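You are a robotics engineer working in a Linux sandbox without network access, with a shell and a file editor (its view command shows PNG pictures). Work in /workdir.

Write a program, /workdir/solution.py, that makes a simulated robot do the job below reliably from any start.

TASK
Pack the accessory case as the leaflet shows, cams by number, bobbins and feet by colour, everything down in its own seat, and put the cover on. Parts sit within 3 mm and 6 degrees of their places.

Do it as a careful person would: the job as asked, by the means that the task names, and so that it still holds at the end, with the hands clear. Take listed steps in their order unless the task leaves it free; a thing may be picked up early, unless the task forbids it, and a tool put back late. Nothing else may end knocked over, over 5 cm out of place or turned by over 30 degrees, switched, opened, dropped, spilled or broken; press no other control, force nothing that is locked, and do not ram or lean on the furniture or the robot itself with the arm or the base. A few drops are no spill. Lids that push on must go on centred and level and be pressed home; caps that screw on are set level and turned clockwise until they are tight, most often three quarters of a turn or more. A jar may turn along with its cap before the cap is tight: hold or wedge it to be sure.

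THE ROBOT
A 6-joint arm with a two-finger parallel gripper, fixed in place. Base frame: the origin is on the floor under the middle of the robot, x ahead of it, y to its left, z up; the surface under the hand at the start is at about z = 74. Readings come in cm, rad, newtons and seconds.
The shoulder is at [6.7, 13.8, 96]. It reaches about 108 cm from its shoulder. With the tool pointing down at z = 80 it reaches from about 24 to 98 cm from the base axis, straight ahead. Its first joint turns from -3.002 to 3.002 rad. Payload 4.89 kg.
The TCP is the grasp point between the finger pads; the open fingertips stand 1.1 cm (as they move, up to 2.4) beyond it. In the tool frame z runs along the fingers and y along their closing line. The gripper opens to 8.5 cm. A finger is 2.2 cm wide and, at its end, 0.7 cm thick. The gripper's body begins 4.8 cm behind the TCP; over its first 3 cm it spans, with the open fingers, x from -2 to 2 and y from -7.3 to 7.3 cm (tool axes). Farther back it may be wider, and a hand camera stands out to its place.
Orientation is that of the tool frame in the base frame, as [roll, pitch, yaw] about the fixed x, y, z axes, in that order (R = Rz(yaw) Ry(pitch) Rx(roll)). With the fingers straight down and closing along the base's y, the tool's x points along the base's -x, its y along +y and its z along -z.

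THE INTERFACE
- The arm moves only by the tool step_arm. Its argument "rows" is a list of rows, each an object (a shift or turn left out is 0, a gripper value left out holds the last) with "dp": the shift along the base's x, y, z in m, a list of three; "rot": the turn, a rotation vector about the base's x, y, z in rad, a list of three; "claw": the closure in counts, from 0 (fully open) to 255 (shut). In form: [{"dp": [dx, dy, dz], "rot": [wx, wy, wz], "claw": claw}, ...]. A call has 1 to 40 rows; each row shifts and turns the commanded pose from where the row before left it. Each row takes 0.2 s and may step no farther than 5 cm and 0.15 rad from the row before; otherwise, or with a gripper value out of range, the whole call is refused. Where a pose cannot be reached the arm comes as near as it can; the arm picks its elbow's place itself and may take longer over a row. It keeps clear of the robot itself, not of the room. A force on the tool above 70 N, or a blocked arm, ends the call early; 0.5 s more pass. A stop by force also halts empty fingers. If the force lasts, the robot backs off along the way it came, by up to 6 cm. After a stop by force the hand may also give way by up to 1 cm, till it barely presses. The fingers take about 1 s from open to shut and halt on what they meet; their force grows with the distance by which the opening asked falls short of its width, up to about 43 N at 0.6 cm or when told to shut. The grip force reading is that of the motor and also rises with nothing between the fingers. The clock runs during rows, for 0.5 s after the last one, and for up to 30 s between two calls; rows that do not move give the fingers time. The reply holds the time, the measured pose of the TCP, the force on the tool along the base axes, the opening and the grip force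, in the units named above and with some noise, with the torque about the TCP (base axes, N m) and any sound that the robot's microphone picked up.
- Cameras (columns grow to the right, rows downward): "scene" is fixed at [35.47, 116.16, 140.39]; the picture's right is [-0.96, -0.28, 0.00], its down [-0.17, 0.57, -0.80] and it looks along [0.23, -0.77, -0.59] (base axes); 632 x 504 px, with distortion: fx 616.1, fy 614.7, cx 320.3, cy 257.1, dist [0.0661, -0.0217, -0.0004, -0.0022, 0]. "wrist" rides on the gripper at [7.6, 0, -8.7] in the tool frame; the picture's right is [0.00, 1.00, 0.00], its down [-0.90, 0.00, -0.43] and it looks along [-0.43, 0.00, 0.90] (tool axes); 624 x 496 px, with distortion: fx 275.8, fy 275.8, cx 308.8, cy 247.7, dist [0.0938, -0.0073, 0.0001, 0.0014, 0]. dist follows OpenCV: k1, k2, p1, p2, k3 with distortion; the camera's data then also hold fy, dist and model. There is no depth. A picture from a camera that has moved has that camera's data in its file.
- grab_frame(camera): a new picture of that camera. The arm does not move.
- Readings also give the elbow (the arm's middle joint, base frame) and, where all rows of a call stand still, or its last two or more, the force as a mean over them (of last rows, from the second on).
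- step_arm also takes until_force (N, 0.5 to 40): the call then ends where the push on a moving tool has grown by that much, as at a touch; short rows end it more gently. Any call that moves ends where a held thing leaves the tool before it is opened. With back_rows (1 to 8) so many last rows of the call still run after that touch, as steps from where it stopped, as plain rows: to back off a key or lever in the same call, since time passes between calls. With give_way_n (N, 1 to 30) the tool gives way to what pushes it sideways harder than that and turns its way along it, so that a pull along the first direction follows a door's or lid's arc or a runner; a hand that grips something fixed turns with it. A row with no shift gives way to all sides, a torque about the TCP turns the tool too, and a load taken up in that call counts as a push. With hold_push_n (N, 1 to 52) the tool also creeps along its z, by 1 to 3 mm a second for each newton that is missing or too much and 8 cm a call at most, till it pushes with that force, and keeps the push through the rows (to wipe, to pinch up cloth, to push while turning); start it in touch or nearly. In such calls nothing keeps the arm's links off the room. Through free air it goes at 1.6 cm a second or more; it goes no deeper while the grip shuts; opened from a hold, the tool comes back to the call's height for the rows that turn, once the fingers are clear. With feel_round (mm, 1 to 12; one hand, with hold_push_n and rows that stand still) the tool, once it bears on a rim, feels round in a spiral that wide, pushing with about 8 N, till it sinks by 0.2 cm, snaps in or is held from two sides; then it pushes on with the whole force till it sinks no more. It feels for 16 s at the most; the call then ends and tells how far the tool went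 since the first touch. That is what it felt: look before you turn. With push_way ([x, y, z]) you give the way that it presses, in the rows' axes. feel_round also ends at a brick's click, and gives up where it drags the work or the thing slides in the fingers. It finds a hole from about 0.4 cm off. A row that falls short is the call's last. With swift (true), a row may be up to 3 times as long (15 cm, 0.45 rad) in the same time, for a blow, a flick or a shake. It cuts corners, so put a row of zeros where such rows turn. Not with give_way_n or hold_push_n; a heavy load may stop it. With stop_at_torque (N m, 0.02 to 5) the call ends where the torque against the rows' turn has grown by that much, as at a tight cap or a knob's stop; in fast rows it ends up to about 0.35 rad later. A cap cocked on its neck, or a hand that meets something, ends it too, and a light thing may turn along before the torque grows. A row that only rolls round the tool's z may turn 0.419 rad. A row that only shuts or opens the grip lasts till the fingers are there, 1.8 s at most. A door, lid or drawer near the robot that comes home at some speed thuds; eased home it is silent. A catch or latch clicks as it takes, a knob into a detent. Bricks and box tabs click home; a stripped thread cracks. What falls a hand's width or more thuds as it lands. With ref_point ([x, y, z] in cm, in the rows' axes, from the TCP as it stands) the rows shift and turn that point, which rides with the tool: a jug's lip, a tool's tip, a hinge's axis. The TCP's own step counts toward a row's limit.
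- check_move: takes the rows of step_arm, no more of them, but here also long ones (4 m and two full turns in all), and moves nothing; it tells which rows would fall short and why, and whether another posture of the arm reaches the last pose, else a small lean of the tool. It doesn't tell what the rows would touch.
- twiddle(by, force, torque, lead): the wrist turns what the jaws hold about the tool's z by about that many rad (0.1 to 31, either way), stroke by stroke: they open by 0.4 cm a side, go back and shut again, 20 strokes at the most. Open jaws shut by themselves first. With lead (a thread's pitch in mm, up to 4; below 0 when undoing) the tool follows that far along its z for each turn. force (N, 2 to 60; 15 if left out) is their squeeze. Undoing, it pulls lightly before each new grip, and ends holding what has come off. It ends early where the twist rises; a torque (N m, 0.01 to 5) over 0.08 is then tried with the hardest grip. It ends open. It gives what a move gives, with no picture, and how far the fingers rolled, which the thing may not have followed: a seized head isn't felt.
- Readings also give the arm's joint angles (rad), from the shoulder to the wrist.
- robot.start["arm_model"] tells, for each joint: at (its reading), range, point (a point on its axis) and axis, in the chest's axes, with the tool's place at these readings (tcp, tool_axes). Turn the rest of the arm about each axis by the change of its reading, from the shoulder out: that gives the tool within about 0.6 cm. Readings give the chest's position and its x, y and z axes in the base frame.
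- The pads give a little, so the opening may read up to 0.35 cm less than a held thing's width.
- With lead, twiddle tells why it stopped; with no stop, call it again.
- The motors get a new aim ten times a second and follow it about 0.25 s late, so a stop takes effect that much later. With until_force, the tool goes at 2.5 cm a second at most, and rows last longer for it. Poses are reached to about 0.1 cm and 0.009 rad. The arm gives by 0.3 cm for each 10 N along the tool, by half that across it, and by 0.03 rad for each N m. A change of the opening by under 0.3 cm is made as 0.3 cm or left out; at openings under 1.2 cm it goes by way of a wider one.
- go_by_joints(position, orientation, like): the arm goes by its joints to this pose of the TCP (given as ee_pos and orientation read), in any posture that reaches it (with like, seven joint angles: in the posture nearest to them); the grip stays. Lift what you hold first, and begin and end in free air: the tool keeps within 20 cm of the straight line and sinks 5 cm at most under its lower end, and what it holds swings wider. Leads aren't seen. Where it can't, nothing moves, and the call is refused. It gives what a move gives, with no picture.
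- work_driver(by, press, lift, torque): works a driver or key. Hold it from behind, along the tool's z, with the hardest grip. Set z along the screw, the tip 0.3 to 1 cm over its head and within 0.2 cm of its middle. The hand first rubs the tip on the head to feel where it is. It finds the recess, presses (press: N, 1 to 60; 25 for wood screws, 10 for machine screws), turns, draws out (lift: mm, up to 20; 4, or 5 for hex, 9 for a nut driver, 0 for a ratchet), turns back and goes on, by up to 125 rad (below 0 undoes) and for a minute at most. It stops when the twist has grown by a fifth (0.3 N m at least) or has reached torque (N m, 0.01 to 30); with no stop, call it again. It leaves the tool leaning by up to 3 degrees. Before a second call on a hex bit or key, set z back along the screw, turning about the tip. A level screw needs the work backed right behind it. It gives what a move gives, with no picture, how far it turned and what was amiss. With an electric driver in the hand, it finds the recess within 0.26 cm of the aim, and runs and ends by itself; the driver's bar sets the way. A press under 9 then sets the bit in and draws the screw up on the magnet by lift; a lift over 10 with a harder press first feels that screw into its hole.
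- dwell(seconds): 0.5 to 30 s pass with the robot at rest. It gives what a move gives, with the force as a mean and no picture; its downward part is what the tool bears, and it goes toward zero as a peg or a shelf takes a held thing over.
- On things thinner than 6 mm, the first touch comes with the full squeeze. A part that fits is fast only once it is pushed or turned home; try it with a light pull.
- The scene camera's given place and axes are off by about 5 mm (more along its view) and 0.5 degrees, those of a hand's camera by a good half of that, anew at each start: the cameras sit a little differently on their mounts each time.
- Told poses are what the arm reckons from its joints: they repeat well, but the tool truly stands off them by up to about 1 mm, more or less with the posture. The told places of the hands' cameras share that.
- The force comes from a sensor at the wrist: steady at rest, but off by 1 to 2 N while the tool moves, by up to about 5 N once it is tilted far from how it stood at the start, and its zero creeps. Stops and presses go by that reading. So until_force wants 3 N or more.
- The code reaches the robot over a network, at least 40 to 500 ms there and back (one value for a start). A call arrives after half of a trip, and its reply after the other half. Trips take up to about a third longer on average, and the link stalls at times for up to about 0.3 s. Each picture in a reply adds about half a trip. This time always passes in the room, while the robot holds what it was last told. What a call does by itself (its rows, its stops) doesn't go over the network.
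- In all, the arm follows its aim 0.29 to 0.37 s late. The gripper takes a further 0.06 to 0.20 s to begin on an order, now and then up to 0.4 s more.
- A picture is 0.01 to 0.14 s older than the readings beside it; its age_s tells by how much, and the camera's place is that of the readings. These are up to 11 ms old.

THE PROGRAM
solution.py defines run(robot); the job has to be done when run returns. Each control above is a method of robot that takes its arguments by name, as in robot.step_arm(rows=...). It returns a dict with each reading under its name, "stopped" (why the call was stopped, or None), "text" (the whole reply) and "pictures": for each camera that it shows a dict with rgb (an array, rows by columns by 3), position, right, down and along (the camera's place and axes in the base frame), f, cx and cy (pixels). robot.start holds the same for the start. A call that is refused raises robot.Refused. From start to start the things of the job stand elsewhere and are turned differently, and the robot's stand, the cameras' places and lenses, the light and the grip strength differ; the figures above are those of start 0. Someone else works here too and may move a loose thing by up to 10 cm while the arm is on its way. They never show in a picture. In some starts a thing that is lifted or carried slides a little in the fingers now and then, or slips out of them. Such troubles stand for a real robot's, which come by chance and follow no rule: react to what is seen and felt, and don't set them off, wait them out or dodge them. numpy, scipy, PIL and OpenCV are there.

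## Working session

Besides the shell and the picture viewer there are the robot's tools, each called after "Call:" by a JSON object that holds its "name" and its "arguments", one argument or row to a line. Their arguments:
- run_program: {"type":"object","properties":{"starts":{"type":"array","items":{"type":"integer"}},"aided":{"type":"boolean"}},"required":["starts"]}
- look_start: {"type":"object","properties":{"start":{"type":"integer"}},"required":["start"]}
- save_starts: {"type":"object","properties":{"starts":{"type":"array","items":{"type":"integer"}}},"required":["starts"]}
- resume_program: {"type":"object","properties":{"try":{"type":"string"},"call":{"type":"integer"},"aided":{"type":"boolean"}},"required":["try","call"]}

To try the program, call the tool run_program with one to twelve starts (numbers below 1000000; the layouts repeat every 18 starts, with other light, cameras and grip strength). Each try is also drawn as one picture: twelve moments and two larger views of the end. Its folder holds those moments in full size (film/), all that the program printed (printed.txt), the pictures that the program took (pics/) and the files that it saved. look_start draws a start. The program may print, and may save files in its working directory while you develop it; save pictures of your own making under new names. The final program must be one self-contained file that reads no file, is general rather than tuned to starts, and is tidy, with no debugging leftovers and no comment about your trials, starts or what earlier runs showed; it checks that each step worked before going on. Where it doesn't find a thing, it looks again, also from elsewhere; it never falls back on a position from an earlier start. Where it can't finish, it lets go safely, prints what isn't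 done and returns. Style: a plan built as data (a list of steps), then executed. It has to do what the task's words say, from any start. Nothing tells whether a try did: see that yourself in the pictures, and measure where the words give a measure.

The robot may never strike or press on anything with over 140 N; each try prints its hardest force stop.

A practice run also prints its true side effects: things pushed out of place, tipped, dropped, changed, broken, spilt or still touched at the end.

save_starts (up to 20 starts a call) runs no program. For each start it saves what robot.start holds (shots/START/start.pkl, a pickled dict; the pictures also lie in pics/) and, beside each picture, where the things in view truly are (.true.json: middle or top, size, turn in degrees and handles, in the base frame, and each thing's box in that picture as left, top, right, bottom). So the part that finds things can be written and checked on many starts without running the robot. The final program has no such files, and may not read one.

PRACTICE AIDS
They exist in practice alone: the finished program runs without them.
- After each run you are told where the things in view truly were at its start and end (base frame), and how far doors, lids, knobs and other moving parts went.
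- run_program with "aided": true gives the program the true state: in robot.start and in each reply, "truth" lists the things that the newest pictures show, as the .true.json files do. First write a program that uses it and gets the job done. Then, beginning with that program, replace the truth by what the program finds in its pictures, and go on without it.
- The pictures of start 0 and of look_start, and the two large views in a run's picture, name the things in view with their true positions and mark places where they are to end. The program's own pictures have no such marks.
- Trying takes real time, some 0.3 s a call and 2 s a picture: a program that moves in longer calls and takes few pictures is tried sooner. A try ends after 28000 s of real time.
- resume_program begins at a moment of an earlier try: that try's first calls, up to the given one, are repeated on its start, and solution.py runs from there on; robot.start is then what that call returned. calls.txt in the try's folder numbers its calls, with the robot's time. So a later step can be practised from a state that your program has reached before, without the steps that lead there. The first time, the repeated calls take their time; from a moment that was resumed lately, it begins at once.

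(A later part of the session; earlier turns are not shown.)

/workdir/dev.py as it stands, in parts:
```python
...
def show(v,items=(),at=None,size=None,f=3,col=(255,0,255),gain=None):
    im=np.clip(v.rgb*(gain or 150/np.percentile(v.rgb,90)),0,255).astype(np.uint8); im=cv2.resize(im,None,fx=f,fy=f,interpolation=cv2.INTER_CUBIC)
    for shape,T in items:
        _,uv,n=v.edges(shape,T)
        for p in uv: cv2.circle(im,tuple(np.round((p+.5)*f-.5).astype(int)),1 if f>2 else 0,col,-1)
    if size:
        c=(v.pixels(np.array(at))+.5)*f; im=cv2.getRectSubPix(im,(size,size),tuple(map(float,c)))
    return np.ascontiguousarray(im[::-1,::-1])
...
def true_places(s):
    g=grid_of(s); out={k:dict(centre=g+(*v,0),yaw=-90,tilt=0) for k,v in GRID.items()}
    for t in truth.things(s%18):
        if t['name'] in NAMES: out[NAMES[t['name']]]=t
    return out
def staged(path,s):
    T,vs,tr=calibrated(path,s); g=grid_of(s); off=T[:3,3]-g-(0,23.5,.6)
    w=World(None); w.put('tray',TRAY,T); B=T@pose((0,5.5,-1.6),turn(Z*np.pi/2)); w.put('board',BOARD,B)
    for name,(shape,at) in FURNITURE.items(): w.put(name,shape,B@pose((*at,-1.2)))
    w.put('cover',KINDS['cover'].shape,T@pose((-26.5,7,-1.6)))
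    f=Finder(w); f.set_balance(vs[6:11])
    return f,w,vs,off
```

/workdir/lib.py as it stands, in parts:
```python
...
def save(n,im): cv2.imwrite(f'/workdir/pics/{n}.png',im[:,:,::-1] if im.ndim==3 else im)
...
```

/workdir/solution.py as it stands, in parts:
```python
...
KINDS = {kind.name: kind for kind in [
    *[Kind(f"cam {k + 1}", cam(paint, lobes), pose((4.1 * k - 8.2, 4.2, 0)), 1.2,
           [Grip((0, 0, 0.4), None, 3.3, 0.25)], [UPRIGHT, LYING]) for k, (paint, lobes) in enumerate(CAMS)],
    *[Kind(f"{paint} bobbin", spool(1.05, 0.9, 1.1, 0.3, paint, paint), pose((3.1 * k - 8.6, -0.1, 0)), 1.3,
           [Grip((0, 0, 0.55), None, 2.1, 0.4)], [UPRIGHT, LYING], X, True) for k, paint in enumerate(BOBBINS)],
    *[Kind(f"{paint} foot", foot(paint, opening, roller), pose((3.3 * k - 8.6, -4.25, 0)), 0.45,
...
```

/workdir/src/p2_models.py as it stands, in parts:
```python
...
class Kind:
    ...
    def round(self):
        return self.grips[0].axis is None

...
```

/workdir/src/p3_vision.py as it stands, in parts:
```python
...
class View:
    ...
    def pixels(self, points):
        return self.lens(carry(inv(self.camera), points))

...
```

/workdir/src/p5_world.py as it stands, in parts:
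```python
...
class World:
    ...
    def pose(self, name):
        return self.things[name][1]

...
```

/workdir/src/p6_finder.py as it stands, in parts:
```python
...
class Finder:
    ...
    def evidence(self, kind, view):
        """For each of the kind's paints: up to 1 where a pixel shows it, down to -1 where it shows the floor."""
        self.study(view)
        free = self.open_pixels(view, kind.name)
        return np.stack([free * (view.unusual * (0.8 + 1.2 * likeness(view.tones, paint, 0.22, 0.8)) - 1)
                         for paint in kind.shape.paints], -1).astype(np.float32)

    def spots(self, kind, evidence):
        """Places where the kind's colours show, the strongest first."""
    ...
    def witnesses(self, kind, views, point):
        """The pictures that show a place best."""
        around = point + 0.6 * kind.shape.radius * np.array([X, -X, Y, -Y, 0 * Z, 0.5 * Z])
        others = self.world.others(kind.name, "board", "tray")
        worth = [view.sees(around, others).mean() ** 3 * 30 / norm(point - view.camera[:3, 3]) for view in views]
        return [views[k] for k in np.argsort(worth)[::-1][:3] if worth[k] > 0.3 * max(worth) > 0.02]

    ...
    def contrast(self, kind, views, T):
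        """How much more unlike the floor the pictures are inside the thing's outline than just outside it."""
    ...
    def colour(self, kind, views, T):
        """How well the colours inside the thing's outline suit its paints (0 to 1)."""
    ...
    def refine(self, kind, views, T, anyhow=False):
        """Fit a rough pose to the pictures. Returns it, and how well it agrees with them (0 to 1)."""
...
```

```bash
cd /workdir && cat src/p5_world.py src/p6_finder.py src/p8_packer.py
```

```text
# --------------------------------------------------------------------------------------- the room

class World:
    """What is known of the bench: things maps a name to a shape and its pose."""

    FLOOR_ALLOWANCE = 0.2

    def __init__(self, arm):
        self.arm = arm
        self.things, self.skins, self.changes = {}, {}, 0

    def put(self, name, shape, T):
        self.changes += 1
        self.things[name] = (shape, T)
        skin = carry(T, shape.skin)
        self.skins[name] = (skin, skin.min(0), skin.max(0))

    def drop(self, name):
        self.changes += 1
        self.things.pop(name, None)
        self.skins.pop(name, None)

    def pose(self, name):
        return self.things[name][1]

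    def others(self, *skip):
        return [thing for name, thing in self.things.items() if name not in skip]

    def floors(self, point, radius):
        """The heights of the board and the table, as far as they lie within a radius of a point."""
        board = self.pose("board")
        outside = (abs(carry(inv(board), point)) - BOARD.vertices.max(0))[:2].max()
        return [board[2, 3]] * int(outside < radius) + [board[2, 3] - BOARD_HEIGHT] * int(outside > -radius)

    def clearance(self, body, T, skip=(), far=3.0):
        """How far a shape at this pose is from the table and the things, up to far."""
        tips = carry(T, body.vertices)
        low, high = tips.min(0) - far, tips.max(0) + far
        least = min(far, tips[:, 2].min() - self.pose("board")[2, 3] + BOARD_HEIGHT + self.FLOOR_ALLOWANCE)
        near = [np.zeros((0, 3))]
        for name, (shape, P) in self.things.items():
            skin, skin_low, skin_high = self.skins[name]
            if name in skip or (skin_low > high).any() or (skin_high < low).any():
                continue
            sunk = Z * self.FLOOR_ALLOWANCE * (name in ("board", "tray"))
            close = tips[((tips > skin_low - far) & (tips < skin_high + far)).all(1)]
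            if len(close):
                least = min(least, shape.distance(carry(inv(P), close + sunk)).min())
            near.append(skin[((skin > low) & (skin < high)).all(1)] - sunk)
        near = carry(inv(T), np.vstack(near))
        for solid in body.solids:
            close = near[((near > solid.points.min(0) - least) & (near < solid.points.max(0) + least)).all(1)]
            if len(close):
                least = min(least, solid.distance(close).min())
        return float(least)

    def reaches(self, tool, near=None):
        """The joint angles for this pose, if the wrist and the forearm then keep off the furniture."""
        joints = self.arm.solve(tool, near)
        if joints is not None:
            points = self.arm.forward(joints)[1]
            points = np.vstack([np.linspace(points[2], points[3], 4), points[4:]])
            tall = [thing for name, thing in self.things.items() if name in FURNITURE or name == "cover"]
            if all(shape.distance(carry(inv(T), points)).min() > 8 for shape, T in tall):
                return joints
        return None

    def viewpoints(self, target, distance, azimuth, slope, mount, skip=()):
        """Poses of the open hand from which the camera sees the target, those nearest the wished direction first."""
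        options = [(abs(aside) + 1.5 * abs(tip) + lean + 0.04 * back, azimuth + aside, slope + tip, lean, distance + back)
                   for aside in np.arange(-12, 12) * np.pi / 12 for tip in (0, -0.25, 0.25, 0.5)
                   for lean in (0, 0.25, 0.5) for back in (0, 6, 14) if lean - 0.1 < slope + tip < 1.1]
        around = target + 1.3 * np.array([X, -X, Y, -Y, Z]) + Z * 0.4
        for _, az, slope, lean, distance in sorted(options):
            R = turn(Z * az) @ turn(-Y * (max(0.0, slope - 0.42) + lean)) @ DOWN
            eye = target - distance * np.array([np.sin(slope) * np.cos(az), np.sin(slope) * np.sin(az), -np.cos(slope)])
            tool = pose(eye - R @ mount[:3, 3], R)
            if (self.clearance(hand_shape(OPEN_GAP), tool) > 2.5 and self.reaches(tool) is not None
                    and not any(shape.hides(carry(inv(T), around), carry(inv(T), eye), 0).any()
                                for shape, T in self.others("board", "tray", *skip))):
                yield tool

    def route(self, goal, gap, load=None, skip=()):
        """Poses that lead up, across and down to the goal; load is a held (shape, pose in the tool frame)."""
        start, first, last = self.arm.aim, self.arm.joints, self.reaches(goal)
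        if last is None:
            raise Trouble("the place is out of reach")
        bodies = [(hand_shape(gap), np.eye(4))] + ([load] if load else [])

        def room(T):
            return min(self.clearance(shape, T @ hold, skip) for shape, hold in bodies)

        def lowest(T):
            return min(carry(T @ hold, shape.vertices)[:, 2].min() for shape, hold in bodies)

        shift = goal[:3, 3] - start[:3, 3]
        n = int(max(norm(shift) / 3.5, abs(last - first)[3:].sum() / 0.13,
                    norm(rotvec(goal[:3, :3] @ start[:3, :3].T)) / 0.1)) + 1
        shares = np.cumsum(np.minimum(1, 0.5 * np.minimum(np.arange(1, n + 3), np.arange(n + 2, 0, -1))))
        across = [pose(start[:3, 3] + s * shift, self.arm.forward(first + s * (last - first))[0][:3, :3])
                  for s in shares[:-1] / shares[-1]]
        across = [start] + across + [goal]
        level = self.pose("board")[2, 3] + TRAVEL_HEIGHT
        if norm(shift[:2]) < 2.5 and n < 4:
            level = min(level, lowest(start), lowest(goal))
        for extra in (0, 1.5, 3, 5, 7, 10, 14, 19):
            raised = [shifted(T, Z * max(0, level + extra - lowest(T))) for T in across]
            wanted = min(1.5, 0.8 * room(raised[0]), 0.8 * room(raised[-1])) if level < lowest(start) + 0.01 else 1.5
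            if all(room(T) >= wanted for T in raised):
                poses = evened([start] + raised + [goal])
                joints = first
                for T in poses:
                    joints = None if joints is None else self.reaches(T, joints)
                if joints is not None:
                    return poses
        raise Trouble("there is no free way")


TRAVEL_HEIGHT = 6.2


def evened(poses):
    """The same way without its first pose, in steps that one row can make."""
    rows = []
    for a, b in zip(poses, poses[1:]):
        shift, spin = b[:3, 3] - a[:3, 3], rotvec(b[:3, :3] @ a[:3, :3].T)
        stride = 4.5 if norm(shift[:2]) > 0.1 else 2.5
        n = int(np.ceil(max(norm(shift) / stride, norm(spin) / 0.145) - 1e-6))
        rows += [pose(a[:3, 3] + shift * k / n, turn(spin * k / n) @ a[:3, :3]) for k in range(1, n + 1)]
    return rows or poses[-1:]


# --------------------------------------------------------------------------------- finding things

def likeness(seen, paint, hue=0.17, light=0.4):
    """How well tones suit a paint that may lie in shade or be paled by glare (0 to 1)."""
    own = tones(PAINTS[paint])
    share = np.clip(seen[..., :2] @ own[:2] / (own[:2] @ own[:2] + 1e-3), 0.65, 1.1)
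    brighter = (seen[..., 2] - own[2]) / 0.6
    return np.exp(-0.5 * (norm(seen[..., :2] - share[..., None] * own[:2]) / hue) ** 2
                  - 0.5 * ((brighter - np.clip(brighter, -light, light / 2)) / 0.3) ** 2)


def about_middle(kind, T, x):
    """The pose T, shifted by x[:3] and turned by x[3:6] about the thing's middle."""
    middle = carry(T, kind.shape.middle)
    return pose(middle + x[:3], turn(x[3:6])) @ shifted(T, -middle)


class Finder:
    """Finds the things in pictures of the hand camera."""

    SURE, LIKELY = 0.5, 0.33

    def __init__(self, world):
        self.world = world
        self.balance = np.ones(3)

    def set_balance(self, views):
        """Take the colour cast from the tray's plate."""
        bare = carry(self.world.pose("tray"), corners(np.arange(-10, 10, 0.5), (-2.0, 1.7, 5.8), (0,)))
        seen = np.vstack([view.sample(view.pixels(bare[view.sees(bare)])) for view in views])
        self.balance = np.array(PAINTS["plate"]) / np.median(seen, 0)

    def study(self, view):
        """Note the picture's tones under even light, and how unlike the floor around it each pixel is."""
        if view.tones is not None:
            return
        seen = tones(view.rgb * self.balance)
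        size = seen.shape[1::-1]
        small = cv2.resize(seen, None, fx=0.25, fy=0.25, interpolation=cv2.INTER_AREA)
        mat = view.area(self.world.pose("board"), 15.0, 39.5, (0,))
        board = view.area(self.world.pose("board"), 15.6, 40.1, (-BOARD_HEIGHT, 0))
        floors = (("wood", ~mat), ("mat", board), ("plate", view.area(self.world.pose("tray"), 10.7, 6.7, (0,))))
        distance, light = np.full(seen.shape[:2], 9, np.float32), np.zeros(seen.shape[:2], np.float32)
        for paint, mask in floors:
            own = tones(PAINTS[paint])
            floor, scale = np.zeros_like(small) + own, np.array([0.1, 0.1, 0.5])
            inside = cv2.resize(mask.astype(np.float32), small.shape[1::-1], interpolation=cv2.INTER_AREA)
            for _ in range(3):
                weight = (inside * np.exp(-0.5 * norm((small - floor) / scale) ** 2))[..., None].astype(np.float32)
                floor = ((cv2.GaussianBlur(weight * small, (0, 0), 4) + 1e-3 * own)
                         / (cv2.GaussianBlur(weight, (0, 0), 4)[..., None] + 1e-3))
                scale = np.array([0.06, 0.06, 0.2])
            floor = cv2.resize(floor, size)
            off = seen - floor
            here = np.hypot(norm(off[..., :2]) / 0.11, off[..., 2] / np.where(off[..., 2] < 0, 0.42, 0.25))
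            distance[mask] = np.minimum(distance, here)[mask]
            light[mask] = np.clip(floor[..., 2] - own[2], -0.45, 0.2)[mask]
        view.tones = seen - light[..., None] * Z.astype(np.float32)
        view.unusual = distance ** 4 / (distance ** 4 + 1)
        rim = board & ~mat
        view.unusual[rim] *= 1 - 0.7 * likeness(view.tones[rim], "wood", 0.2, 1.2)

    def open_pixels(self, view, name):
        """1 where the picture shows neither the hand nor a known thing other than the one named."""
        if view.free[0] != (name, self.world.changes):
            view.free = ((name, self.world.changes), self.mask(view, name))
        return view.free[1]

    def mask(self, view, name):
        mask = np.ones(view.rgb.shape[:2], np.uint8)
        for solid in hand_shape(view.gap, False).solids:
            view.shade(mask, carry(view.tool, solid.points), 0)
        for other, (shape, T) in self.world.things.items():
            if other == "tray":
                patches = [solid for solid in shape.solids[1:] if solid.paint != "plate"]
                rim = np.zeros_like(mask)
                for solid, value in zip(shape.solids, (1, 0)):
                    view.shade(rim, carry(T, solid.points), value)
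                mask[rim > 0] = 0
                for solid in patches:
                    view.shade(mask, carry(T, solid.points), 0)
            elif other not in (name, "board"):
                for points in ([shape.skin] if shape.radius > 5 else [solid.points for solid in shape.solids]):
                    view.shade(mask, carry(T, points), 0)
        return cv2.erode(mask, np.ones((7, 7))).astype(np.float32)

    def evidence(self, kind, view):
        """For each of the kind's paints: up to 1 where a pixel shows it, down to -1 where it shows the floor."""
        self.study(view)
        free = self.open_pixels(view, kind.name)
        return np.stack([free * (view.unusual * (0.8 + 1.2 * likeness(view.tones, paint, 0.22, 0.8)) - 1)
                         for paint in kind.shape.paints], -1).astype(np.float32)

    def spots(self, kind, evidence):
        """Places where the kind's colours show, the strongest first."""
        found, board = [], self.world.pose("board")
        for view, maps in evidence.items():
            scale = view.focal[0] / (view.camera[2, 3] - board[2, 3])
            strength = np.mean([cv2.GaussianBlur(np.maximum(maps[..., k], 0), (0, 0), 0.45 * kind.shape.radius * scale)
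                                * share for k, share in enumerate(kind.shape.paints.values())], 0) * maps.shape[2]
            peaks = (strength == ndimage.maximum_filter(strength, 15)) & (strength > 0.04)
            for v, u in np.argwhere(peaks):
                ray = view.ray((u, v))
                reach = (board[2, 3] + 0.7 * kind.shape.middle[2] - view.camera[2, 3]) / min(ray[2], -0.01)
                spot = view.camera[:3, 3] + reach * ray
                x, y, _ = carry(inv(board), spot)
                if reach < 55 and -50 < x < 32 and abs(y) < 60:
                    found.append((strength[v, u], spot))
        return [spot for _, spot in sorted(found, key=lambda item: -item[0])]

    def witnesses(self, kind, views, point):
        """The pictures that show a place best."""
        around = point + 0.6 * kind.shape.radius * np.array([X, -X, Y, -Y, 0 * Z, 0.5 * Z])
        others = self.world.others(kind.name, "board", "tray")
        worth = [view.sees(around, others).mean() ** 3 * 30 / norm(point - view.camera[:3, 3]) for view in views]
        return [views[k] for k in np.argsort(worth)[::-1][:3] if worth[k] > 0.3 * max(worth) > 0.02]

    def attitudes(self, kind, anyhow):
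        """Poses with the middle over the origin: at rest on the floor or, with anyhow, turned every way."""
        if anyhow:
            k = np.arange(60)
            height = 1 - (k + 0.5) / 30
            downs = np.c_[np.sqrt(1 - height ** 2) * np.cos(2.4 * k), np.sqrt(1 - height ** 2) * np.sin(2.4 * k), height]
            if kind.round:
                downs = [(0, np.sin(a), -np.cos(a)) for a in np.arange(0, 3.0 if kind.flip is None else 1.6, 0.26)]
        for rest in kind.rests(downs if anyhow else kind.downs):
            count = 1 if kind.round and abs(rest[2, 2]) > 0.99 else 16 if anyhow else 24
            for yaw in np.arange(count) * 2 * np.pi / count:
                yield pose(R=turn(Z * yaw)) @ rest

    def levels(self, kind, point, radius):
        """The heights at which the kind can rest about a point."""
        levels = self.world.floors(point, radius)
        return levels + [self.world.pose("board")[2, 3] + kind.stand] * (kind.stand > 0)

    def guesses(self, kind, evidence, views, spot, anyhow):
        """The poses near a spot whose outlines cover the kind's colours best."""
        shape, half = kind.shape, 22
        cell = shape.radius / (half - 2)
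        steps = np.arange(-14, 15) * 1.5 * cell
        levels = self.levels(kind, spot, 3)
        places = corners(spot[0] + steps, spot[1] + steps, min(levels) + np.arange(0, 3.7, 0.3) if anyhow else levels)
        frames = []
        for view in views:
            along = unit(spot - view.camera[:3, 3])
            right = unit(np.cross(view.camera[:3, 1], along))
            back = inv(pose(view.camera[:3, 3], np.c_[right, np.cross(along, right), along]))
            depth = norm(spot - view.camera[:3, 3])
            across = np.arange(-3 * half, 3 * half + 1) * cell
            uv = view.pixels(carry(inv(back), np.stack(np.broadcast_arrays(across, across[:, None], depth), -1)))
            patch = view.sample(uv, evidence[view]) * view.inside(uv)[..., None]
            frames.append((patch.astype(np.float32), back, depth / cell))

        def flat(points, back, focal):
            points = carry(back, points)
            return points[:, :2] / points[:, 2:] * focal

        found, lookups, colours = [], {}, list(shape.paints)
        for attitude in self.attitudes(kind, anyhow):
            height = round(carry(attitude, shape.middle)[2], 1)
            T, total = shifted(attitude, spot - Z * height), 0
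            for k, (patch, back, focal) in enumerate(frames):
                look = np.zeros((2 * half + 1, 2 * half + 1, len(colours)), np.float32)
                for solid in sorted(shape.solids, key=lambda solid: -carry(back @ T, solid.middle)[2]):
                    fill(look, flat(solid.points, back @ T, focal) + half,
                         [float(paint == solid.paint) for paint in colours])
                if (k, height) not in lookups:
                    at = np.clip(flat(places + Z * height, back, focal).round() + 2 * half, 0, 4 * half).astype(int)
                    lookups[k, height] = at[:, 1] * (4 * half + 1) + at[:, 0]
                total = total + cv2.matchTemplate(patch, look, cv2.TM_CCORR).ravel()[lookups[k, height]]
            found.append((total.max(), shifted(attitude, places[total.argmax()])))
        best = []
        for worth, T in sorted(found, key=lambda item: -item[0]):
            if worth <= 0 or len(best) == (8 if anyhow else 5):
                break
            if all(kind.difference(T, other)[1] > 0.45 for other in best):
                best.append(T)
        return best

    def fit(self, kind, views, T, spread, reaches):
        others = self.world.others(kind.name, "board", "tray")
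        x, share, count = fit_edges([Sighting(view, kind.shape, lambda x, view=view: (view.camera, about_middle(kind, T, x)), others)
                                     for view in views], spread, reaches)
        return about_middle(kind, T, x), share * min(1, count / (25 * len(views)))

    def outline(self, kind, view, T):
        """A picture of the thing at this pose that holds the numbers of its paints, from 1."""
        self.study(view)
        label = np.zeros(view.rgb.shape[:2], np.uint8)
        for solid in sorted(kind.shape.solids, key=lambda solid: -norm(carry(T, solid.middle) - view.camera[:3, 3])):
            view.shade(label, carry(T, solid.points), list(kind.shape.paints).index(solid.paint) + 1)
        return label

    def contrast(self, kind, views, T):
        """How much more unlike the floor the pictures are inside the thing's outline than just outside it."""
        marks = []
        for view in views:
            inside, free = np.minimum(self.outline(kind, view, T), 1), self.open_pixels(view, kind.name)
            around = cv2.dilate(inside, np.ones((13, 13))) - cv2.dilate(inside, np.ones((5, 5)))
            if (inside * free).sum() > 10:
                marks.append(np.average(view.unusual, weights=inside * free) - (view.unusual * free)[around > 0].mean())
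        return max(0.0, np.mean(marks)) if marks else 0.0

    def colour(self, kind, views, T):
        """How well the colours inside the thing's outline suit its paints (0 to 1)."""
        marks = []
        for view in views:
            label = self.outline(kind, view, T)
            for solid in hand_shape(view.gap, False).solids:
                view.shade(label, carry(view.tool, solid.points), 0)
            mark = count = 0
            for k, paint in enumerate(kind.shape.paints):
                seen = view.tones[cv2.erode((label == k + 1).astype(np.uint8), np.ones((3, 3))) > 0]
                if len(seen) > 8:
                    lit = seen[np.argsort(seen[:, 2])[len(seen) * 4 // 10:len(seen) * 9 // 10]].mean(0)
                    mark, count = mark + len(seen) ** 0.5 * likeness(lit, paint), count + len(seen) ** 0.5
            if count:
                marks.append(mark / count)
        return (max(marks) + np.mean(marks)) / 2 if marks else 0.0

    def read_numeral(self, kind, views, T):
        """The pose turned about its own z so that the number is where the pictures show it."""
        x, y, z = kind.numeral
        rings = np.array([carry(T, circle(0, 0, z, np.hypot(x, y) + dr, 72)) for dr in (-0.2, -0.1, 0, 0.1, 0.2)])
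        ink = np.zeros(72)
        for view in views:
            seen = view.sees(rings.reshape(-1, 3)).reshape(5, 72)
            if seen.any():
                light = np.log(view.sample(view.pixels(rings))[..., 1] + 12)
                ink += (seen * np.clip(abs(light - np.median(light[seen])) - 0.1, 0, 0.5)).sum(0)
        peak = ndimage.gaussian_filter1d(ink, 3, mode="wrap").argmax()
        return T @ pose(R=turn(Z * ((peak + 0.5) * np.pi / 36 - np.arctan2(y, x))))

    def refine(self, kind, views, T, anyhow=False):
        """Fit a rough pose to the pictures. Returns it, and how well it agrees with them (0 to 1)."""
        tilt = 0.3 if anyhow else FIXED
        T, share = self.fit(kind, views, T, [0.5, 0.5, 0.4 if len(views) > 1 else FIXED, tilt, tilt, 0.3], (5, 4, 3, 2))
        if kind.numeral and T[2, 2] > 0.7:
            T = self.read_numeral(kind, views, T)
        bottom = carry(T, kind.shape.vertices)[:, 2].min()
        level = min(self.levels(kind, carry(T, kind.shape.middle), 1), key=lambda level: abs(level - bottom))
        resting = abs(level - bottom) < 0.3 and not anyhow
        T = shifted(T, Z * (level - bottom) * resting)
        T, share = self.fit(kind, views, T, [0.3, 0.3, FIXED if resting else 0.2, tilt, tilt, 0.2], (3, 2, 1.5))
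        return T, (share * self.contrast(kind, views, T) * self.colour(kind, views, T)) ** 0.5 * (0.9 + 0.1 * resting) * share ** 0.25

    def search(self, kind, views, near=None, anyhow=False):
        """The kind's likeliest pose in the pictures, and how well it agrees with them."""
        evidence = {view: self.evidence(kind, view) for view in views}
        spots = self.spots(kind, evidence)
        if near is not None:
            spots = [spot for spot in spots if norm((spot - near)[:2]) < 4] + [near]
        best, tried = (None, 0.0), []
        for spot in spots:
            if len(tried) == 5 or best[1] > self.SURE and len(tried) > 1:
                break
            if any(norm(spot - other) < kind.shape.radius for other in tried):
                continue
            tried.append(spot)
            witnesses = self.witnesses(kind, views, spot)
            for T in self.guesses(kind, evidence, witnesses, spot, anyhow) if witnesses else ():
                best = max(best, self.refine(kind, witnesses, T, anyhow), key=lambda found: found[1])
        return best


# ------------------------------------------------------------------------------------- the packer

class Packer:
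    def __init__(self, robot):
        self.robot, self.arm = robot, Arm(robot)
        self.world = World(self.arm)
        self.told_mount = inv(self.arm.tool) @ View(robot.start["pictures"]["wrist"]).camera
        self.mount = self.told_mount
        self.views = []

    def look(self):
        picture = self.robot.grab_frame(camera="wrist")["pictures"]["wrist"]
        view = View(picture)
        view.attach(view.camera @ inv(self.told_mount), self.arm.gap, self.mount)
        return view

    def travel(self, goal, load=None, skip=()):
        self.arm.go(self.world.route(goal, self.arm.gap, load, skip))

    def look_at(self, target, distance, azimuth, slope, skip=()):
        for tool in itertools.islice(self.world.viewpoints(target, distance, azimuth, slope, self.mount, skip), 4):
            try:
                self.travel(tool)
                return self.look()
            except Trouble:
                continue
        raise Trouble("no place to look from")

    def furnish(self, board):
        self.world.put("board", BOARD, board)
        for name, (shape, at) in FURNITURE.items():
            self.world.put(name, shape, board @ pose((*at, -BOARD_HEIGHT)))

    def find_tray(self):
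        scene = View(self.robot.start["pictures"]["scene"])
        score, tray = find_from_above([scene], TRAY, 76.8, 0, "mat", (65, 20), 0.5, np.arange(0, 2 * np.pi, 0.1))
        self.world.put("tray", TRAY, tray)
        self.furnish(tray @ pose((0, 5.5, -TRAY_HEIGHT), turn(Z * np.pi / 2)))

    def survey(self):
        board = self.world.pose("board")
        spots = [(-18, -30), (-18, 0), (-18, 30), (8, 30), (8, 0), (8, -30)]
        self.views = [self.look_at(carry(board, (*spot, 0)), 32, heading(board), 0.3) for spot in spots]

    def calibrate(self):
        tray = self.world.pose("tray")
        return [self.look_at(tray[:3, 3], 23, heading(tray) + azimuth, slope) for azimuth, slope in
                ((0.1, 0.3), (0.8, 0.7), (1.57, 0.15), (2.3, 0.7), (3.1, 0.3))]
```

```bash
cd /workdir && cat dev.py t_find.py /tmp/tail.py truth.py lib.py; ls; ls runs
```

```text
import sys,time,pickle,glob
sys.path.insert(0,'/workdir')
for _f in sorted(glob.glob('/workdir/src/p*.py')): exec(compile(open(_f).read(),_f,'exec'))
import lib,truth
np.set_printoptions(precision=2,suppress=True,linewidth=170)
def told(c): 
    U,_,Vt=np.linalg.svd(np.c_[c['right'],c['down'],c['along']]); return pose(c['position'],U@Vt)
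def grid_of(s):
    g=np.array([t['centre'] for t in truth.things(s%18) if t['name'] in('stitch cam','wound bobbin')]); return (g.min(0)+g.max(0))/2
def show(v,items=(),at=None,size=None,f=3,col=(255,0,255),gain=None):
    im=np.clip(v.rgb*(gain or 150/np.percentile(v.rgb,90)),0,255).astype(np.uint8); im=cv2.resize(im,None,fx=f,fy=f,interpolation=cv2.INTER_CUBIC)
    for shape,T in items:
        _,uv,n=v.edges(shape,T)
        for p in uv: cv2.circle(im,tuple(np.round((p+.5)*f-.5).astype(int)),1 if f>2 else 0,col,-1)
    if size:
        c=(v.pixels(np.array(at))+.5)*f; im=cv2.getRectSubPix(im,(size,size),tuple(map(float,c)))
    return np.ascontiguousarray(im[::-1,::-1])
def logged(path):
    told_mount,log,t0,t1=pickle.load(open(path,'rb'))
    vs=[]
    for e in log:
        v=View(e[0]); v.attach(v.camera@inv(told_mount),e[1],told_mount); v.tag=e[3] if len(e)>3 else None; v.read=e[2]; vs.append(v)
    return told_mount,vs,t0,t1
def fit_dims(build,P,views,T,free_pose,D=None,fit_cam=False,reaches=(3,2,2,1.5,1.5,1.5),arm=0.0,fixed=()):
    """dims P (dict), pose twist, camera correction, per-view shift"""
    keys=[k for k in P if k not in fixed]; nk=len(keys); nv=len(views)
    x=np.r_[[P[k] for k in keys],np.zeros(12+3*nv)]; x0=x.copy()
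    sp=np.r_[np.full(nk,.3),np.where(free_pose,1.,1e-6),np.r_[[.4]*3,[.01]*3] if fit_cam else np.full(6,1e-6),np.full(3*nv,max(arm,1e-6))]
    cams=[v.camera.copy() for v in views]
    def rel(x,i): return inv(pose(x[nk+12+3*i:nk+15+3*i])@cams[i]@twist(x[nk+6:nk+12]))@T@twist(x[nk:nk+6])
    def allpts(shape,eye):
        h=shape.hides; shape.hides=lambda p,e,g:np.zeros(len(p),bool); r=shape.edges(eye); shape.hides=h; return r
    for reach in reaches:
        mk=lambda x:build({**P,**dict(zip(keys,x[:nk]))})
        S=mk(x); Ss=[mk(x+1e-4*np.eye(len(x))[j]) for j in range(nk)]
        J=[];M=[];W=[]
        for i,v in enumerate(views):
            H=rel(x,i); eye=inv(H)[:3,3]; p,t=allpts(S,eye)
            ok=~S.hides(p,eye,-.012)&v.sees(carry(v.camera@H,p))
            uv=v.lens(carry(H,p[ok])); al=v.lens(carry(H,p[ok]+.05*t[ok]))-uv; n=unit(al)[:,::-1]*(1,-1)
            m,c=v.nearest_edges(uv,n,reach); Ji=np.zeros((len(uv),len(x)))
            for j in range(len(x)):
                if j<nk:
                    q=allpts(Ss[j],eye)[0]
                    if len(q)!=len(p): continue
                    u2=v.lens(carry(H,q[ok]))
                else: u2=v.lens(carry(rel(x+1e-4*np.eye(len(x))[j],i),p[ok]))
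                Ji[:,j]=((u2-uv)*n).sum(1)/1e-4
            J.append(Ji);M.append(m);W.append(c)
        J=np.vstack(J);M=np.concatenate(M);W=np.concatenate(W);d=np.zeros(len(x))
        for _ in range(6):
            w=W/(1+((M-J@d)/(.4*reach))**2)**2
            d=np.linalg.solve(J.T*w@J+np.diag(sp**-2),J.T*w@M-(x-x0)/sp**2)
        x=x+d; r=M-J@d
    print('n',len(r),'med',np.median(abs(r)).round(3),'share',(W*np.exp(-(r/1.3)**2)).mean().round(3))
    return {**P,**{k:round(float(a),3) for k,a in zip(keys,x[:nk])}},T@twist(x[nk:nk+6]),x[nk+6:nk+12],x[nk+12:].reshape(-1,3)

def calibrated(path,s):
    M,vs,t0,t1=logged(path); g=grid_of(s)
    T=pose(g+(0,23.5,.6),turn(-Z*np.pi/2))
    x,sh,n=fit_edges([Sighting(v,TRAY,lambda x,v=v:(v.camera@twist(x[6:]),T@twist(x))) for v in vs[6:11]],[1,1,.5,1e-6,1e-6,.1,.4,.4,.4,.01,.01,.01],[8,6,4,3,2,2,1.5])
    T=T@twist(x)
    for v in vs: v.attach(v.tool,v.gap,M@twist(x[6:]))
    return T,vs,t0+t1
GRID={'cam 1':(6.5,0),'cam 2':(0,7),'cam 3':(0,-7),'cam 4':(-6.5,0),'cam 5':(6.5,7),'black bobbin':(-6.5,-7),'pink bobbin':(-6.5,7),'teal bobbin':(6.5,-7),'orange bobbin':(0,0)}
NAMES={'zigzag foot':'grey foot','roller foot':'brass foot','glide foot':'white foot','race brush':'brush','waxed thread reel':'reel','oiler':'oiler','needle tube':'needle tube','accessory case cover':'cover'}
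def true_places(s):
    g=grid_of(s); out={k:dict(centre=g+(*v,0),yaw=-90,tilt=0) for k,v in GRID.items()}
    for t in truth.things(s%18):
        if t['name'] in NAMES: out[NAMES[t['name']]]=t
    return out
def staged(path,s):
    T,vs,tr=calibrated(path,s); g=grid_of(s); off=T[:3,3]-g-(0,23.5,.6)
    w=World(None); w.put('tray',TRAY,T); B=T@pose((0,5.5,-1.6),turn(Z*np.pi/2)); w.put('board',BOARD,B)
    for name,(shape,at) in FURNITURE.items(): w.put(name,shape,B@pose((*at,-1.2)))
    w.put('cover',KINDS['cover'].shape,T@pose((-26.5,7,-1.6)))
    f=Finder(w); f.set_balance(vs[6:11])
    return f,w,vs,off
exec(open('/workdir/dev.py').read())
for s in (8,13,1):
    f,w,vs,off=staged(f'runs/009_start{s}/log.pkl',s); tp=true_places(s); print(s)
    for n in ['reel','oiler','needle tube','brush']+list(GRID)+['brass foot','white foot','grey foot']:
        t=time.time(); k=KINDS[n]; P,sc=f.search(k,vs[:11])
        if P is None: print(n,'none'); continue
        c=carry(P,k.shape.middle); W=f.witnesses(k,vs[:11],c); t=time.time()-t
        w.put('x',k.shape,P); P2,s2=f.search(k,vs[:11]); w.drop('x')
        print('  %-14s %.2f (next %.2f) e%.2f f%.2f c%.2f'%(n,sc,s2,f.fit(k,W,P,[.1,.1,FIXED,FIXED,FIXED,.1],(1.5,))[1],f.contrast(k,W,P),f.colour(k,W,P)),'%.2f'%norm(c-off-tp[n]['centre']),'yaw %.0f/%.0f tilt %.0f/%.0f'%(np.degrees(heading(P)),tp[n]['yaw'],np.degrees(np.arccos(P[2,2])),tp[n]['tilt']),'%.1fs'%t)
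        if sc>f.LIKELY: w.put(n,k.shape,P)

import pickle
def run(robot):
    grab=robot.grab_frame
    p=Packer(robot); log=[]
    class R:
        def grab_frame(s,camera):
            r=grab(camera=camera); log.append((r['pictures'][camera],p.arm.gap,p.arm.tool)); return r
    p.robot=R(); p.robot.start=robot.start
    try:
        p.find_tray()
        p.survey()
        tr=p.world.pose('tray')
        p.world.put('cover',KINDS['cover'].shape,tr@pose((-26.5,7,-1.6)))
        p.calibrate()
        rng=np.random.default_rng(int(abs(robot.start['ee_pos'][0])*100))
        seen={}
        for k in range(1):
            for t in robot.start['truth']+p.arm.reading['truth']: seen[t['name']]=t
        for name in ('zigzag foot','roller foot','glide foot','race brush','oiler','needle tube'):
            t=seen.get(name)
            if t is None: print('no',name); continue
            if name in('oiler','needle tube') and not t['tilt']: continue
            az=rng.uniform(-1.5,1.5)
            for a,s in ((az,.6),(az+1.4*(1 if az<0 else -1),.3)):
                p.look_at(np.array(t['centre']),21,a,s); log[-1]+=(name,)
    finally:
        pickle.dump((p.told_mount,log,robot.start['truth'],p.arm.reading['truth']),open('log.pkl','wb'))
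import json,glob,numpy as np
def things(s):
    out={}
    for cam in ('scene','wrist'):
        j=json.load(open(f'/workdir/shots/{s}/pics/000_{cam}.true.json'))
        for t in (j if isinstance(j,list) else j.get('things',j)):
            out[(t['name'],tuple(t['centre']))]=t
    return list(out.values())
if __name__=='__main__':
    for s in range(18):
        T=things(s); g=[t['centre'] for t in T if t['name'] in('stitch cam','wound bobbin')]
        g=np.array(g); c=(g.min(0)+g.max(0))/2
        print(s,'grid',c[:2],len(g),' | '.join('%s %.0f,%.0f,%.1f y%d%s'%(t['name'].split()[0][:4]+t['name'].split()[-1][:1],*t['centre'],t['yaw'],' T%d'%t['tilt'] if t['tilt'] else '') for t in T if t['name'] not in('stitch cam','wound bobbin')))
import pickle, numpy as np, cv2, json
def load(p):
    d=pickle.load(open(p,'rb')); return d
def pic(p,cam='wrist'):
    return load(p)['pictures'][cam]
def proj(c,P):
    P=np.asarray(P,float); d=P-c['position']
    x=d@c['right']; y=d@c['down']; z=d@c['along']
    x=x/z;y=y/z; k1,k2,p1,p2,k3=c['dist']; r2=x*x+y*y
    g=1+k1*r2+k2*r2*r2+k3*r2**3
    xd=x*g+2*p1*x*y+p2*(r2+2*x*x); yd=y*g+p1*(r2+2*y*y)+2*p2*x*y
    return np.stack([c['f']*xd+c['cx'],c['fy']*yd+c['cy']],-1)
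def ortho(c,o,u,v,w,h,res):
    U,V=np.meshgrid(np.arange(int(w/res))*res,np.arange(int(h/res))*res)
    P=np.array(o)+U[...,None]*np.array(u)+V[...,None]*np.array(v)
    q=proj(c,P).astype(np.float32)
    return cv2.remap(c['rgb'],q[...,0],q[...,1],cv2.INTER_CUBIC)
def save(n,im): cv2.imwrite(f'/workdir/pics/{n}.png',im[:,:,::-1] if im.ndim==3 else im)
def rays(c,uv):
    uv=np.asarray(uv,float).reshape(-1,1,2)
    K=np.array([[c['f'],0,c['cx']],[0,c['fy'],c['cy']],[0,0,1]])
    n=cv2.undistortPointsIter(uv,K,np.array(c['dist']),None,None,(3,30,1e-9)).reshape(-1,2)
    d=n[:,:1]*c['right']+n[:,1:]*c['down']+c['along']
    return d/np.linalg.norm(d,axis=1,keepdims=True)
def tri(cs,uvs):
    A=np.zeros((3,3));b=np.zeros(3)
    for c,uv in zip(cs,uvs):
        d=rays(c,uv)[0];M=np.eye(3)-np.outer(d,d);A+=M;b+=M@c['position']
    P=np.linalg.solve(A,b)
    return P,max(np.linalg.norm(proj(c,P)-uv) for c,uv in zip(cs,uvs))
base.py
dev.py
lib.py
m2.py
m3.py
m_tray.py
measure.py
pics
runs
shots
solution.py
src
start0
t_find.py
tray5.pkl
truth.py
002_start1
003_start0
004_start0
005_start0
007_start0
008_start0
009_start1
009_start13
009_start8
```

View /workdir/start0/pics/000_scene.png

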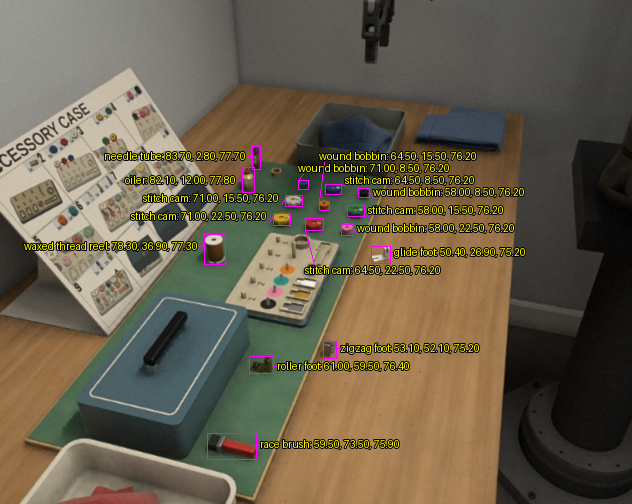

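```bash
cd /workdir && python truth.py; cat base.py | head -80; ls runs/009_start8 runs/009_start8/*/ | head -60; ls pics | head -100
```

```text
0 grid [64.5 15.5] 9 zigzf 53,52,75.2 y3 | rollf 61,60,76.4 y90 | glidf 50,27,75.2 y120 | waxer 78,37,77.3 y149 | oileo 82,12,77.8 y130 | needt 84,3,77.7 y132 | raceb 60,74,75.9 y0
1 grid [74.5 -4.5] 9 zigzf 62,26,74.6 y122 T99 | rollf 66,47,76.4 y87 | glidf 62,31,75.2 y-48 | waxer 92,-0,77.3 y41 | oileo 86,-5,77.8 y150 | needt 95,-14,77.7 y-11 | raceb 71,44,75.9 y-93
2 grid [59.5  5.5] 9 zigzf 45,38,75.2 y8 | rollf 48,26,75.2 y-137 | glidf 52,66,76.4 y-143 | waxer 75,25,77.3 y39 | oileo 77,0,77.8 y-12 | needt 79,-7,77.7 y131 | raceb 45,42,74.7 y174
3 grid [74.5 10.5] 9 zigzf 71,54,76.4 y-36 | rollf 69,48,76.4 y-7 | glidf 62,45,75.2 y58 | waxer 88,29,77.3 y8 | oileo 94,6,77.8 y77 | needt 78,-0,77.7 y-61 | raceb 68,71,75.9 y56
4 grid [64.5 10.5] 9 zigzf 62,63,76.4 y134 | rollf 55,41,76.4 y29 | glidf 52,30,75.2 y110 | waxer 76,39,77.3 y40 | oileo 88,9,75.2 y-88 T89 | needt 69,-4,77.7 y101 | raceb 57,68,75.9 y171
5 grid [64.5 15.5] 9 zigzf 52,54,75.2 y-70 | rollf 56,69,76.4 y89 | glidf 50,35,75.2 y41 | waxer 79,26,77.3 y113 | oileo 82,7,77.8 y159 | needt 83,12,77.7 y-154 | raceb 58,59,75.9 y24
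6 grid [74.5 10.5] 9 zigzf 61,49,75.2 y81 | rollf 68,62,76.4 y-49 | glidf 62,40,75.2 y146 | waxer 92,24,77.3 y-60 | oileo 78,-3,77.8 y-99 | needt 98,10,74.7 y-91 T90 | raceb 68,71,75.9 y36
7 grid [69.5 10.5] 9 zigzf 56,27,75.5 y101 T93 | rollf 63,48,76.4 y-3 | glidf 57,51,75.2 y165 | waxer 85,30,77.3 y58 | oileo 86,3,77.8 y-54 | needt 79,0,77.7 y58 | raceb 62,68,75.9 y72
8 grid [59.5 15.5] 9 zigzf 43,47,75.2 y-174 | rollf 44,40,75.2 y1 | glidf 51,72,76.4 y-177 | waxer 71,32,77.3 y41 | oileo 79,4,77.8 y157 | needt 59,2,77.7 y-95 | raceb 47,56,74.7 y74 T90
9 grid [69.5  5.5] 9 zigzf 66,50,76.4 y-54 | rollf 64,57,76.4 y-90 | glidf 58,34,75.2 y-99 | waxer 87,19,77.3 y-126 | oileo 90,-2,77.8 y-14 | needt 85,6,77.7 y-92 | raceb 64,63,75.9 y56
10 grid [74.5  5.5] 9 zigzf 62,31,74.6 y-163 T99 | rollf 58,28,75.2 y-67 | glidf 61,15,75.2 y-10 | waxer 92,39,77.3 y-2 | oileo 77,-8,77.8 y0 | needt 89,5,77.7 y-173 | raceb 66,59,75.9 y96
11 grid [74.5  0.5] 9 zigzf 61,36,75.2 y52 | rollf 71,49,76.4 y0 | glidf 63,30,75.2 y-173 | waxer 89,33,77.3 y-77 | oileo 78,-14,77.8 y-40 | needt 92,-2,77.7 y34 | raceb 70,40,75.9 y-43
12 grid [79.5  0.5] 9 zigzf 76,45,76.4 y59 | rollf 73,54,76.4 y-54 | glidf 66,32,75.2 y-121 | waxer 96,20,77.3 y-136 | oileo 99,-2,77.8 y107 | needt 79,-12,77.7 y94 | raceb 71,60,75.9 y-155
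13 grid [79.5  0.5] 9 zigzf 76,41,76.4 y94 | rollf 74,52,76.4 y-90 | glidf 65,41,75.2 y137 | waxer 97,37,77.3 y-54 | oileo 91,-1,77.8 y-178 | needt 96,-1,77.7 y-90 | raceb 74,61,75.9 y13
14 grid [74.5  0.5] 9 zigzf 67,43,76.4 y-105 | rollf 68,48,76.4 y-138 | glidf 67,62,76.4 y91 | waxer 88,17,77.3 y-49 | oileo 88,-4,77.8 y-90 | needt 91,0,77.7 y139 | raceb 70,58,75.9 y0
15 grid [74.5  5.5] 9 zigzf 61,40,75.2 y-141 | rollf 70,50,76.4 y90 | glidf 60,30,75.2 y-7 | waxer 91,16,77.3 y-179 | oileo 92,4,77.8 y-70 | needt 86,-2,77.7 y31 | raceb 65,56,75.9 y7
16 grid [64.5 -4.5] 9 zigzf 52,34,75.2 y-17 | rollf 60,57,76.4 y-73 | glidf 50,8,75.2 y-81 | waxer 77,3,77.3 y83 | oileo 73,-16,77.8 y138 | needt 64,-17,77.7 y-162 | raceb 57,50,75.9 y-121
17 grid [64.5  0.5] 9 zigzf 50,39,75.2 y83 | rollf 53,22,74.6 y-13 T99 | glidf 50,26,75.2 y-119 | waxer 81,7,77.3 y-132 | oileo 74,-12,77.8 y-100 | needt 83,-17,76.5 y29 | raceb 60,56,75.9 y111
import numpy as np, cv2, pickle, time
from scipy.spatial.transform import Rotation as Rot

def R_of(o): return Rot.from_euler('xyz', o).as_matrix()
DOWN = np.array([[-1.,0,0],[0,1,0],[0,0,-1]])
def Rz(a): return Rot.from_euler('z', a).as_matrix()
def Ry(a): return Rot.from_euler('y', a).as_matrix()
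def Rx(a): return Rot.from_euler('x', a).as_matrix()

class A:
    def __init__(s, robot):
        s.r=robot; s.last=robot.start
        s.p=np.array(robot.start['ee_pos'],float); s.R=R_of(robot.start['orientation']); s.n=0
    def go(s,p,R=None,step=4.5,rstep=0.14,**kw):
        R=s.R if R is None else R
        p=np.array(p,float)
        d=p-s.p; w=Rot.from_matrix(R@s.R.T).as_rotvec()
        n=int(max(1,np.ceil(np.linalg.norm(d)/step),np.ceil(np.linalg.norm(w)/rstep)))
        rows=[{'dp':list(d/n/100),'rot':list(w/n)} for _ in range(n)]
        for i in range(0,n,40):
            s.last=s.r.step_arm(rows=rows[i:i+40],**kw)
        s.p=p; s.R=R
        if s.last['stopped'] or np.linalg.norm(s.last['ee_pos']-p)>0.5:
            s.p=np.array(s.last['ee_pos']); s.R=R_of(s.last['orientation'])
        return s.last
    def claw(s,c,n=1):
        s.last=s.r.step_arm(rows=[{'claw':int(c)}]*n); return s.last
    def snap(s,name,cam='wrist'):
        r=s.r.grab_frame(camera=cam)
        pickle.dump(r,open(f'{name}.pkl','wb'))
        return r
    def look(s,T,dist,az,pitch,name,via=None):
        """camera axis through T; az = heading of the view, pitch = angle of the view from straight down"""
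        R=Rz(az)@Ry(-(pitch-0.4449))@DOWN
        along=R@np.array([-0.43,0,0.9027])
        p=np.array(T)-along*dist-R@np.array([7.6,0,-8.7])
        if via is not None:
            s.go([s.p[0],s.p[1],via]); s.go([p[0],p[1],via],R)
        r=s.go(p,R)
        if r['stopped'] or np.linalg.norm(r['ee_pos']-p)>0.3: print(name,r['stopped'],r['ee_pos'],p)
        return s.snap(name)
runs/009_start8:
calls.txt
film
film.png
log.pkl
pics
printed.txt
solution.py

runs/009_start8/film/:
00_0s.png
01_7s.png
02_14s.png
03_21s.png
04_26s.png
05_34s.png
06_51s.png
07_56s.png
08_67s.png
09_72s.png
10_80s.png
11_81s.png

runs/009_start8/pics/:
000_scene.json
000_scene.png
000_wrist.json
000_wrist.png
002_wrist.json
002_wrist.png
005_wrist.json
005_wrist.png
007_wrist.json
007_wrist.png
010_wrist.json
010_wrist.png
012_wrist.json
012_wrist.png
015_wrist.json
015_wrist.png
018_wrist.json
018_wrist.png
020_wrist.json
020_wrist.png
023_wrist.json
023_wrist.png
025_wrist.json
025_wrist.png
028_wrist.json
028_wrist.png
030_wrist.json
030_wrist.png
033_wrist.json
033_wrist.png
036_wrist.json
036_wrist.png
038_wrist.json
038_wrist.png
041_wrist.json
041_wrist.png
leaflet.png
m_scene_0.png
m_scene_1.png
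m_scene_2.png
m_wrist_0.png
m_wrist_1.png
m_wrist_2.png
t.png
t2.png
```

```bash
cd /workdir && cat > t1.py <<'EOF'
exec(open('/workdir/dev.py').read())
s=1
f,w,vs,off=staged(f'runs/009_start{s}/log.pkl',s); tp=true_places(s)
k=KINDS['needle tube']; c=np.array(tp['needle tube']['centre'])+off
T=pose(c-Z*2.5)
ev={v:f.evidence(k,v) for v in vs[:11]}
print(c,[np.round(x,1) for x in f.spots(k,ev)[:12]])
W=f.witnesses(k,vs[:11],c); print([vs.index(v) for v in W])
P,sc=f.refine(k,W,T); print(P[:3,3],sc,f.contrast(k,W,P),f.colour(k,W,P))
ims=[show(v,[(k.shape,P)],c,300,4) for v in W]
for v in W:
    e=np.clip(ev[v].max(-1)*127+128,0,255).astype(np.uint8); e=cv2.resize(e,None,fx=4,fy=4); cc=(v.pixels(c)+.5)*4
    ims.append(np.dstack([cv2.getRectSubPix(e,(300,300),tuple(map(float,cc)))[::-1,::-1]]*3))
lib.save('t',np.hstack(ims))
EOF
python t1.py
```

```text
[ 95.31 -13.83  77.76] [array([86.2, -4.8, 77. ]), array([86.3, -4.8, 77. ]), array([74.4, -4.5, 77. ]), array([91.7, -0.7, 77. ]), array([92.1, -0. , 77. ]), array([86.3, -4.6, 77. ]), array([73.7, 11.8, 77. ]), array([86.3, -5.1, 77. ]), array([86.6, -4.5, 77. ]), array([ 88. , -15.3,  77. ]), array([80.6, -3.8, 77. ]), array([75.1,  9.7, 77. ])]
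[5, 0, 7]
[ 95.27 -13.87  75.26] 0.6375891 0.7059402 0.9371722
```

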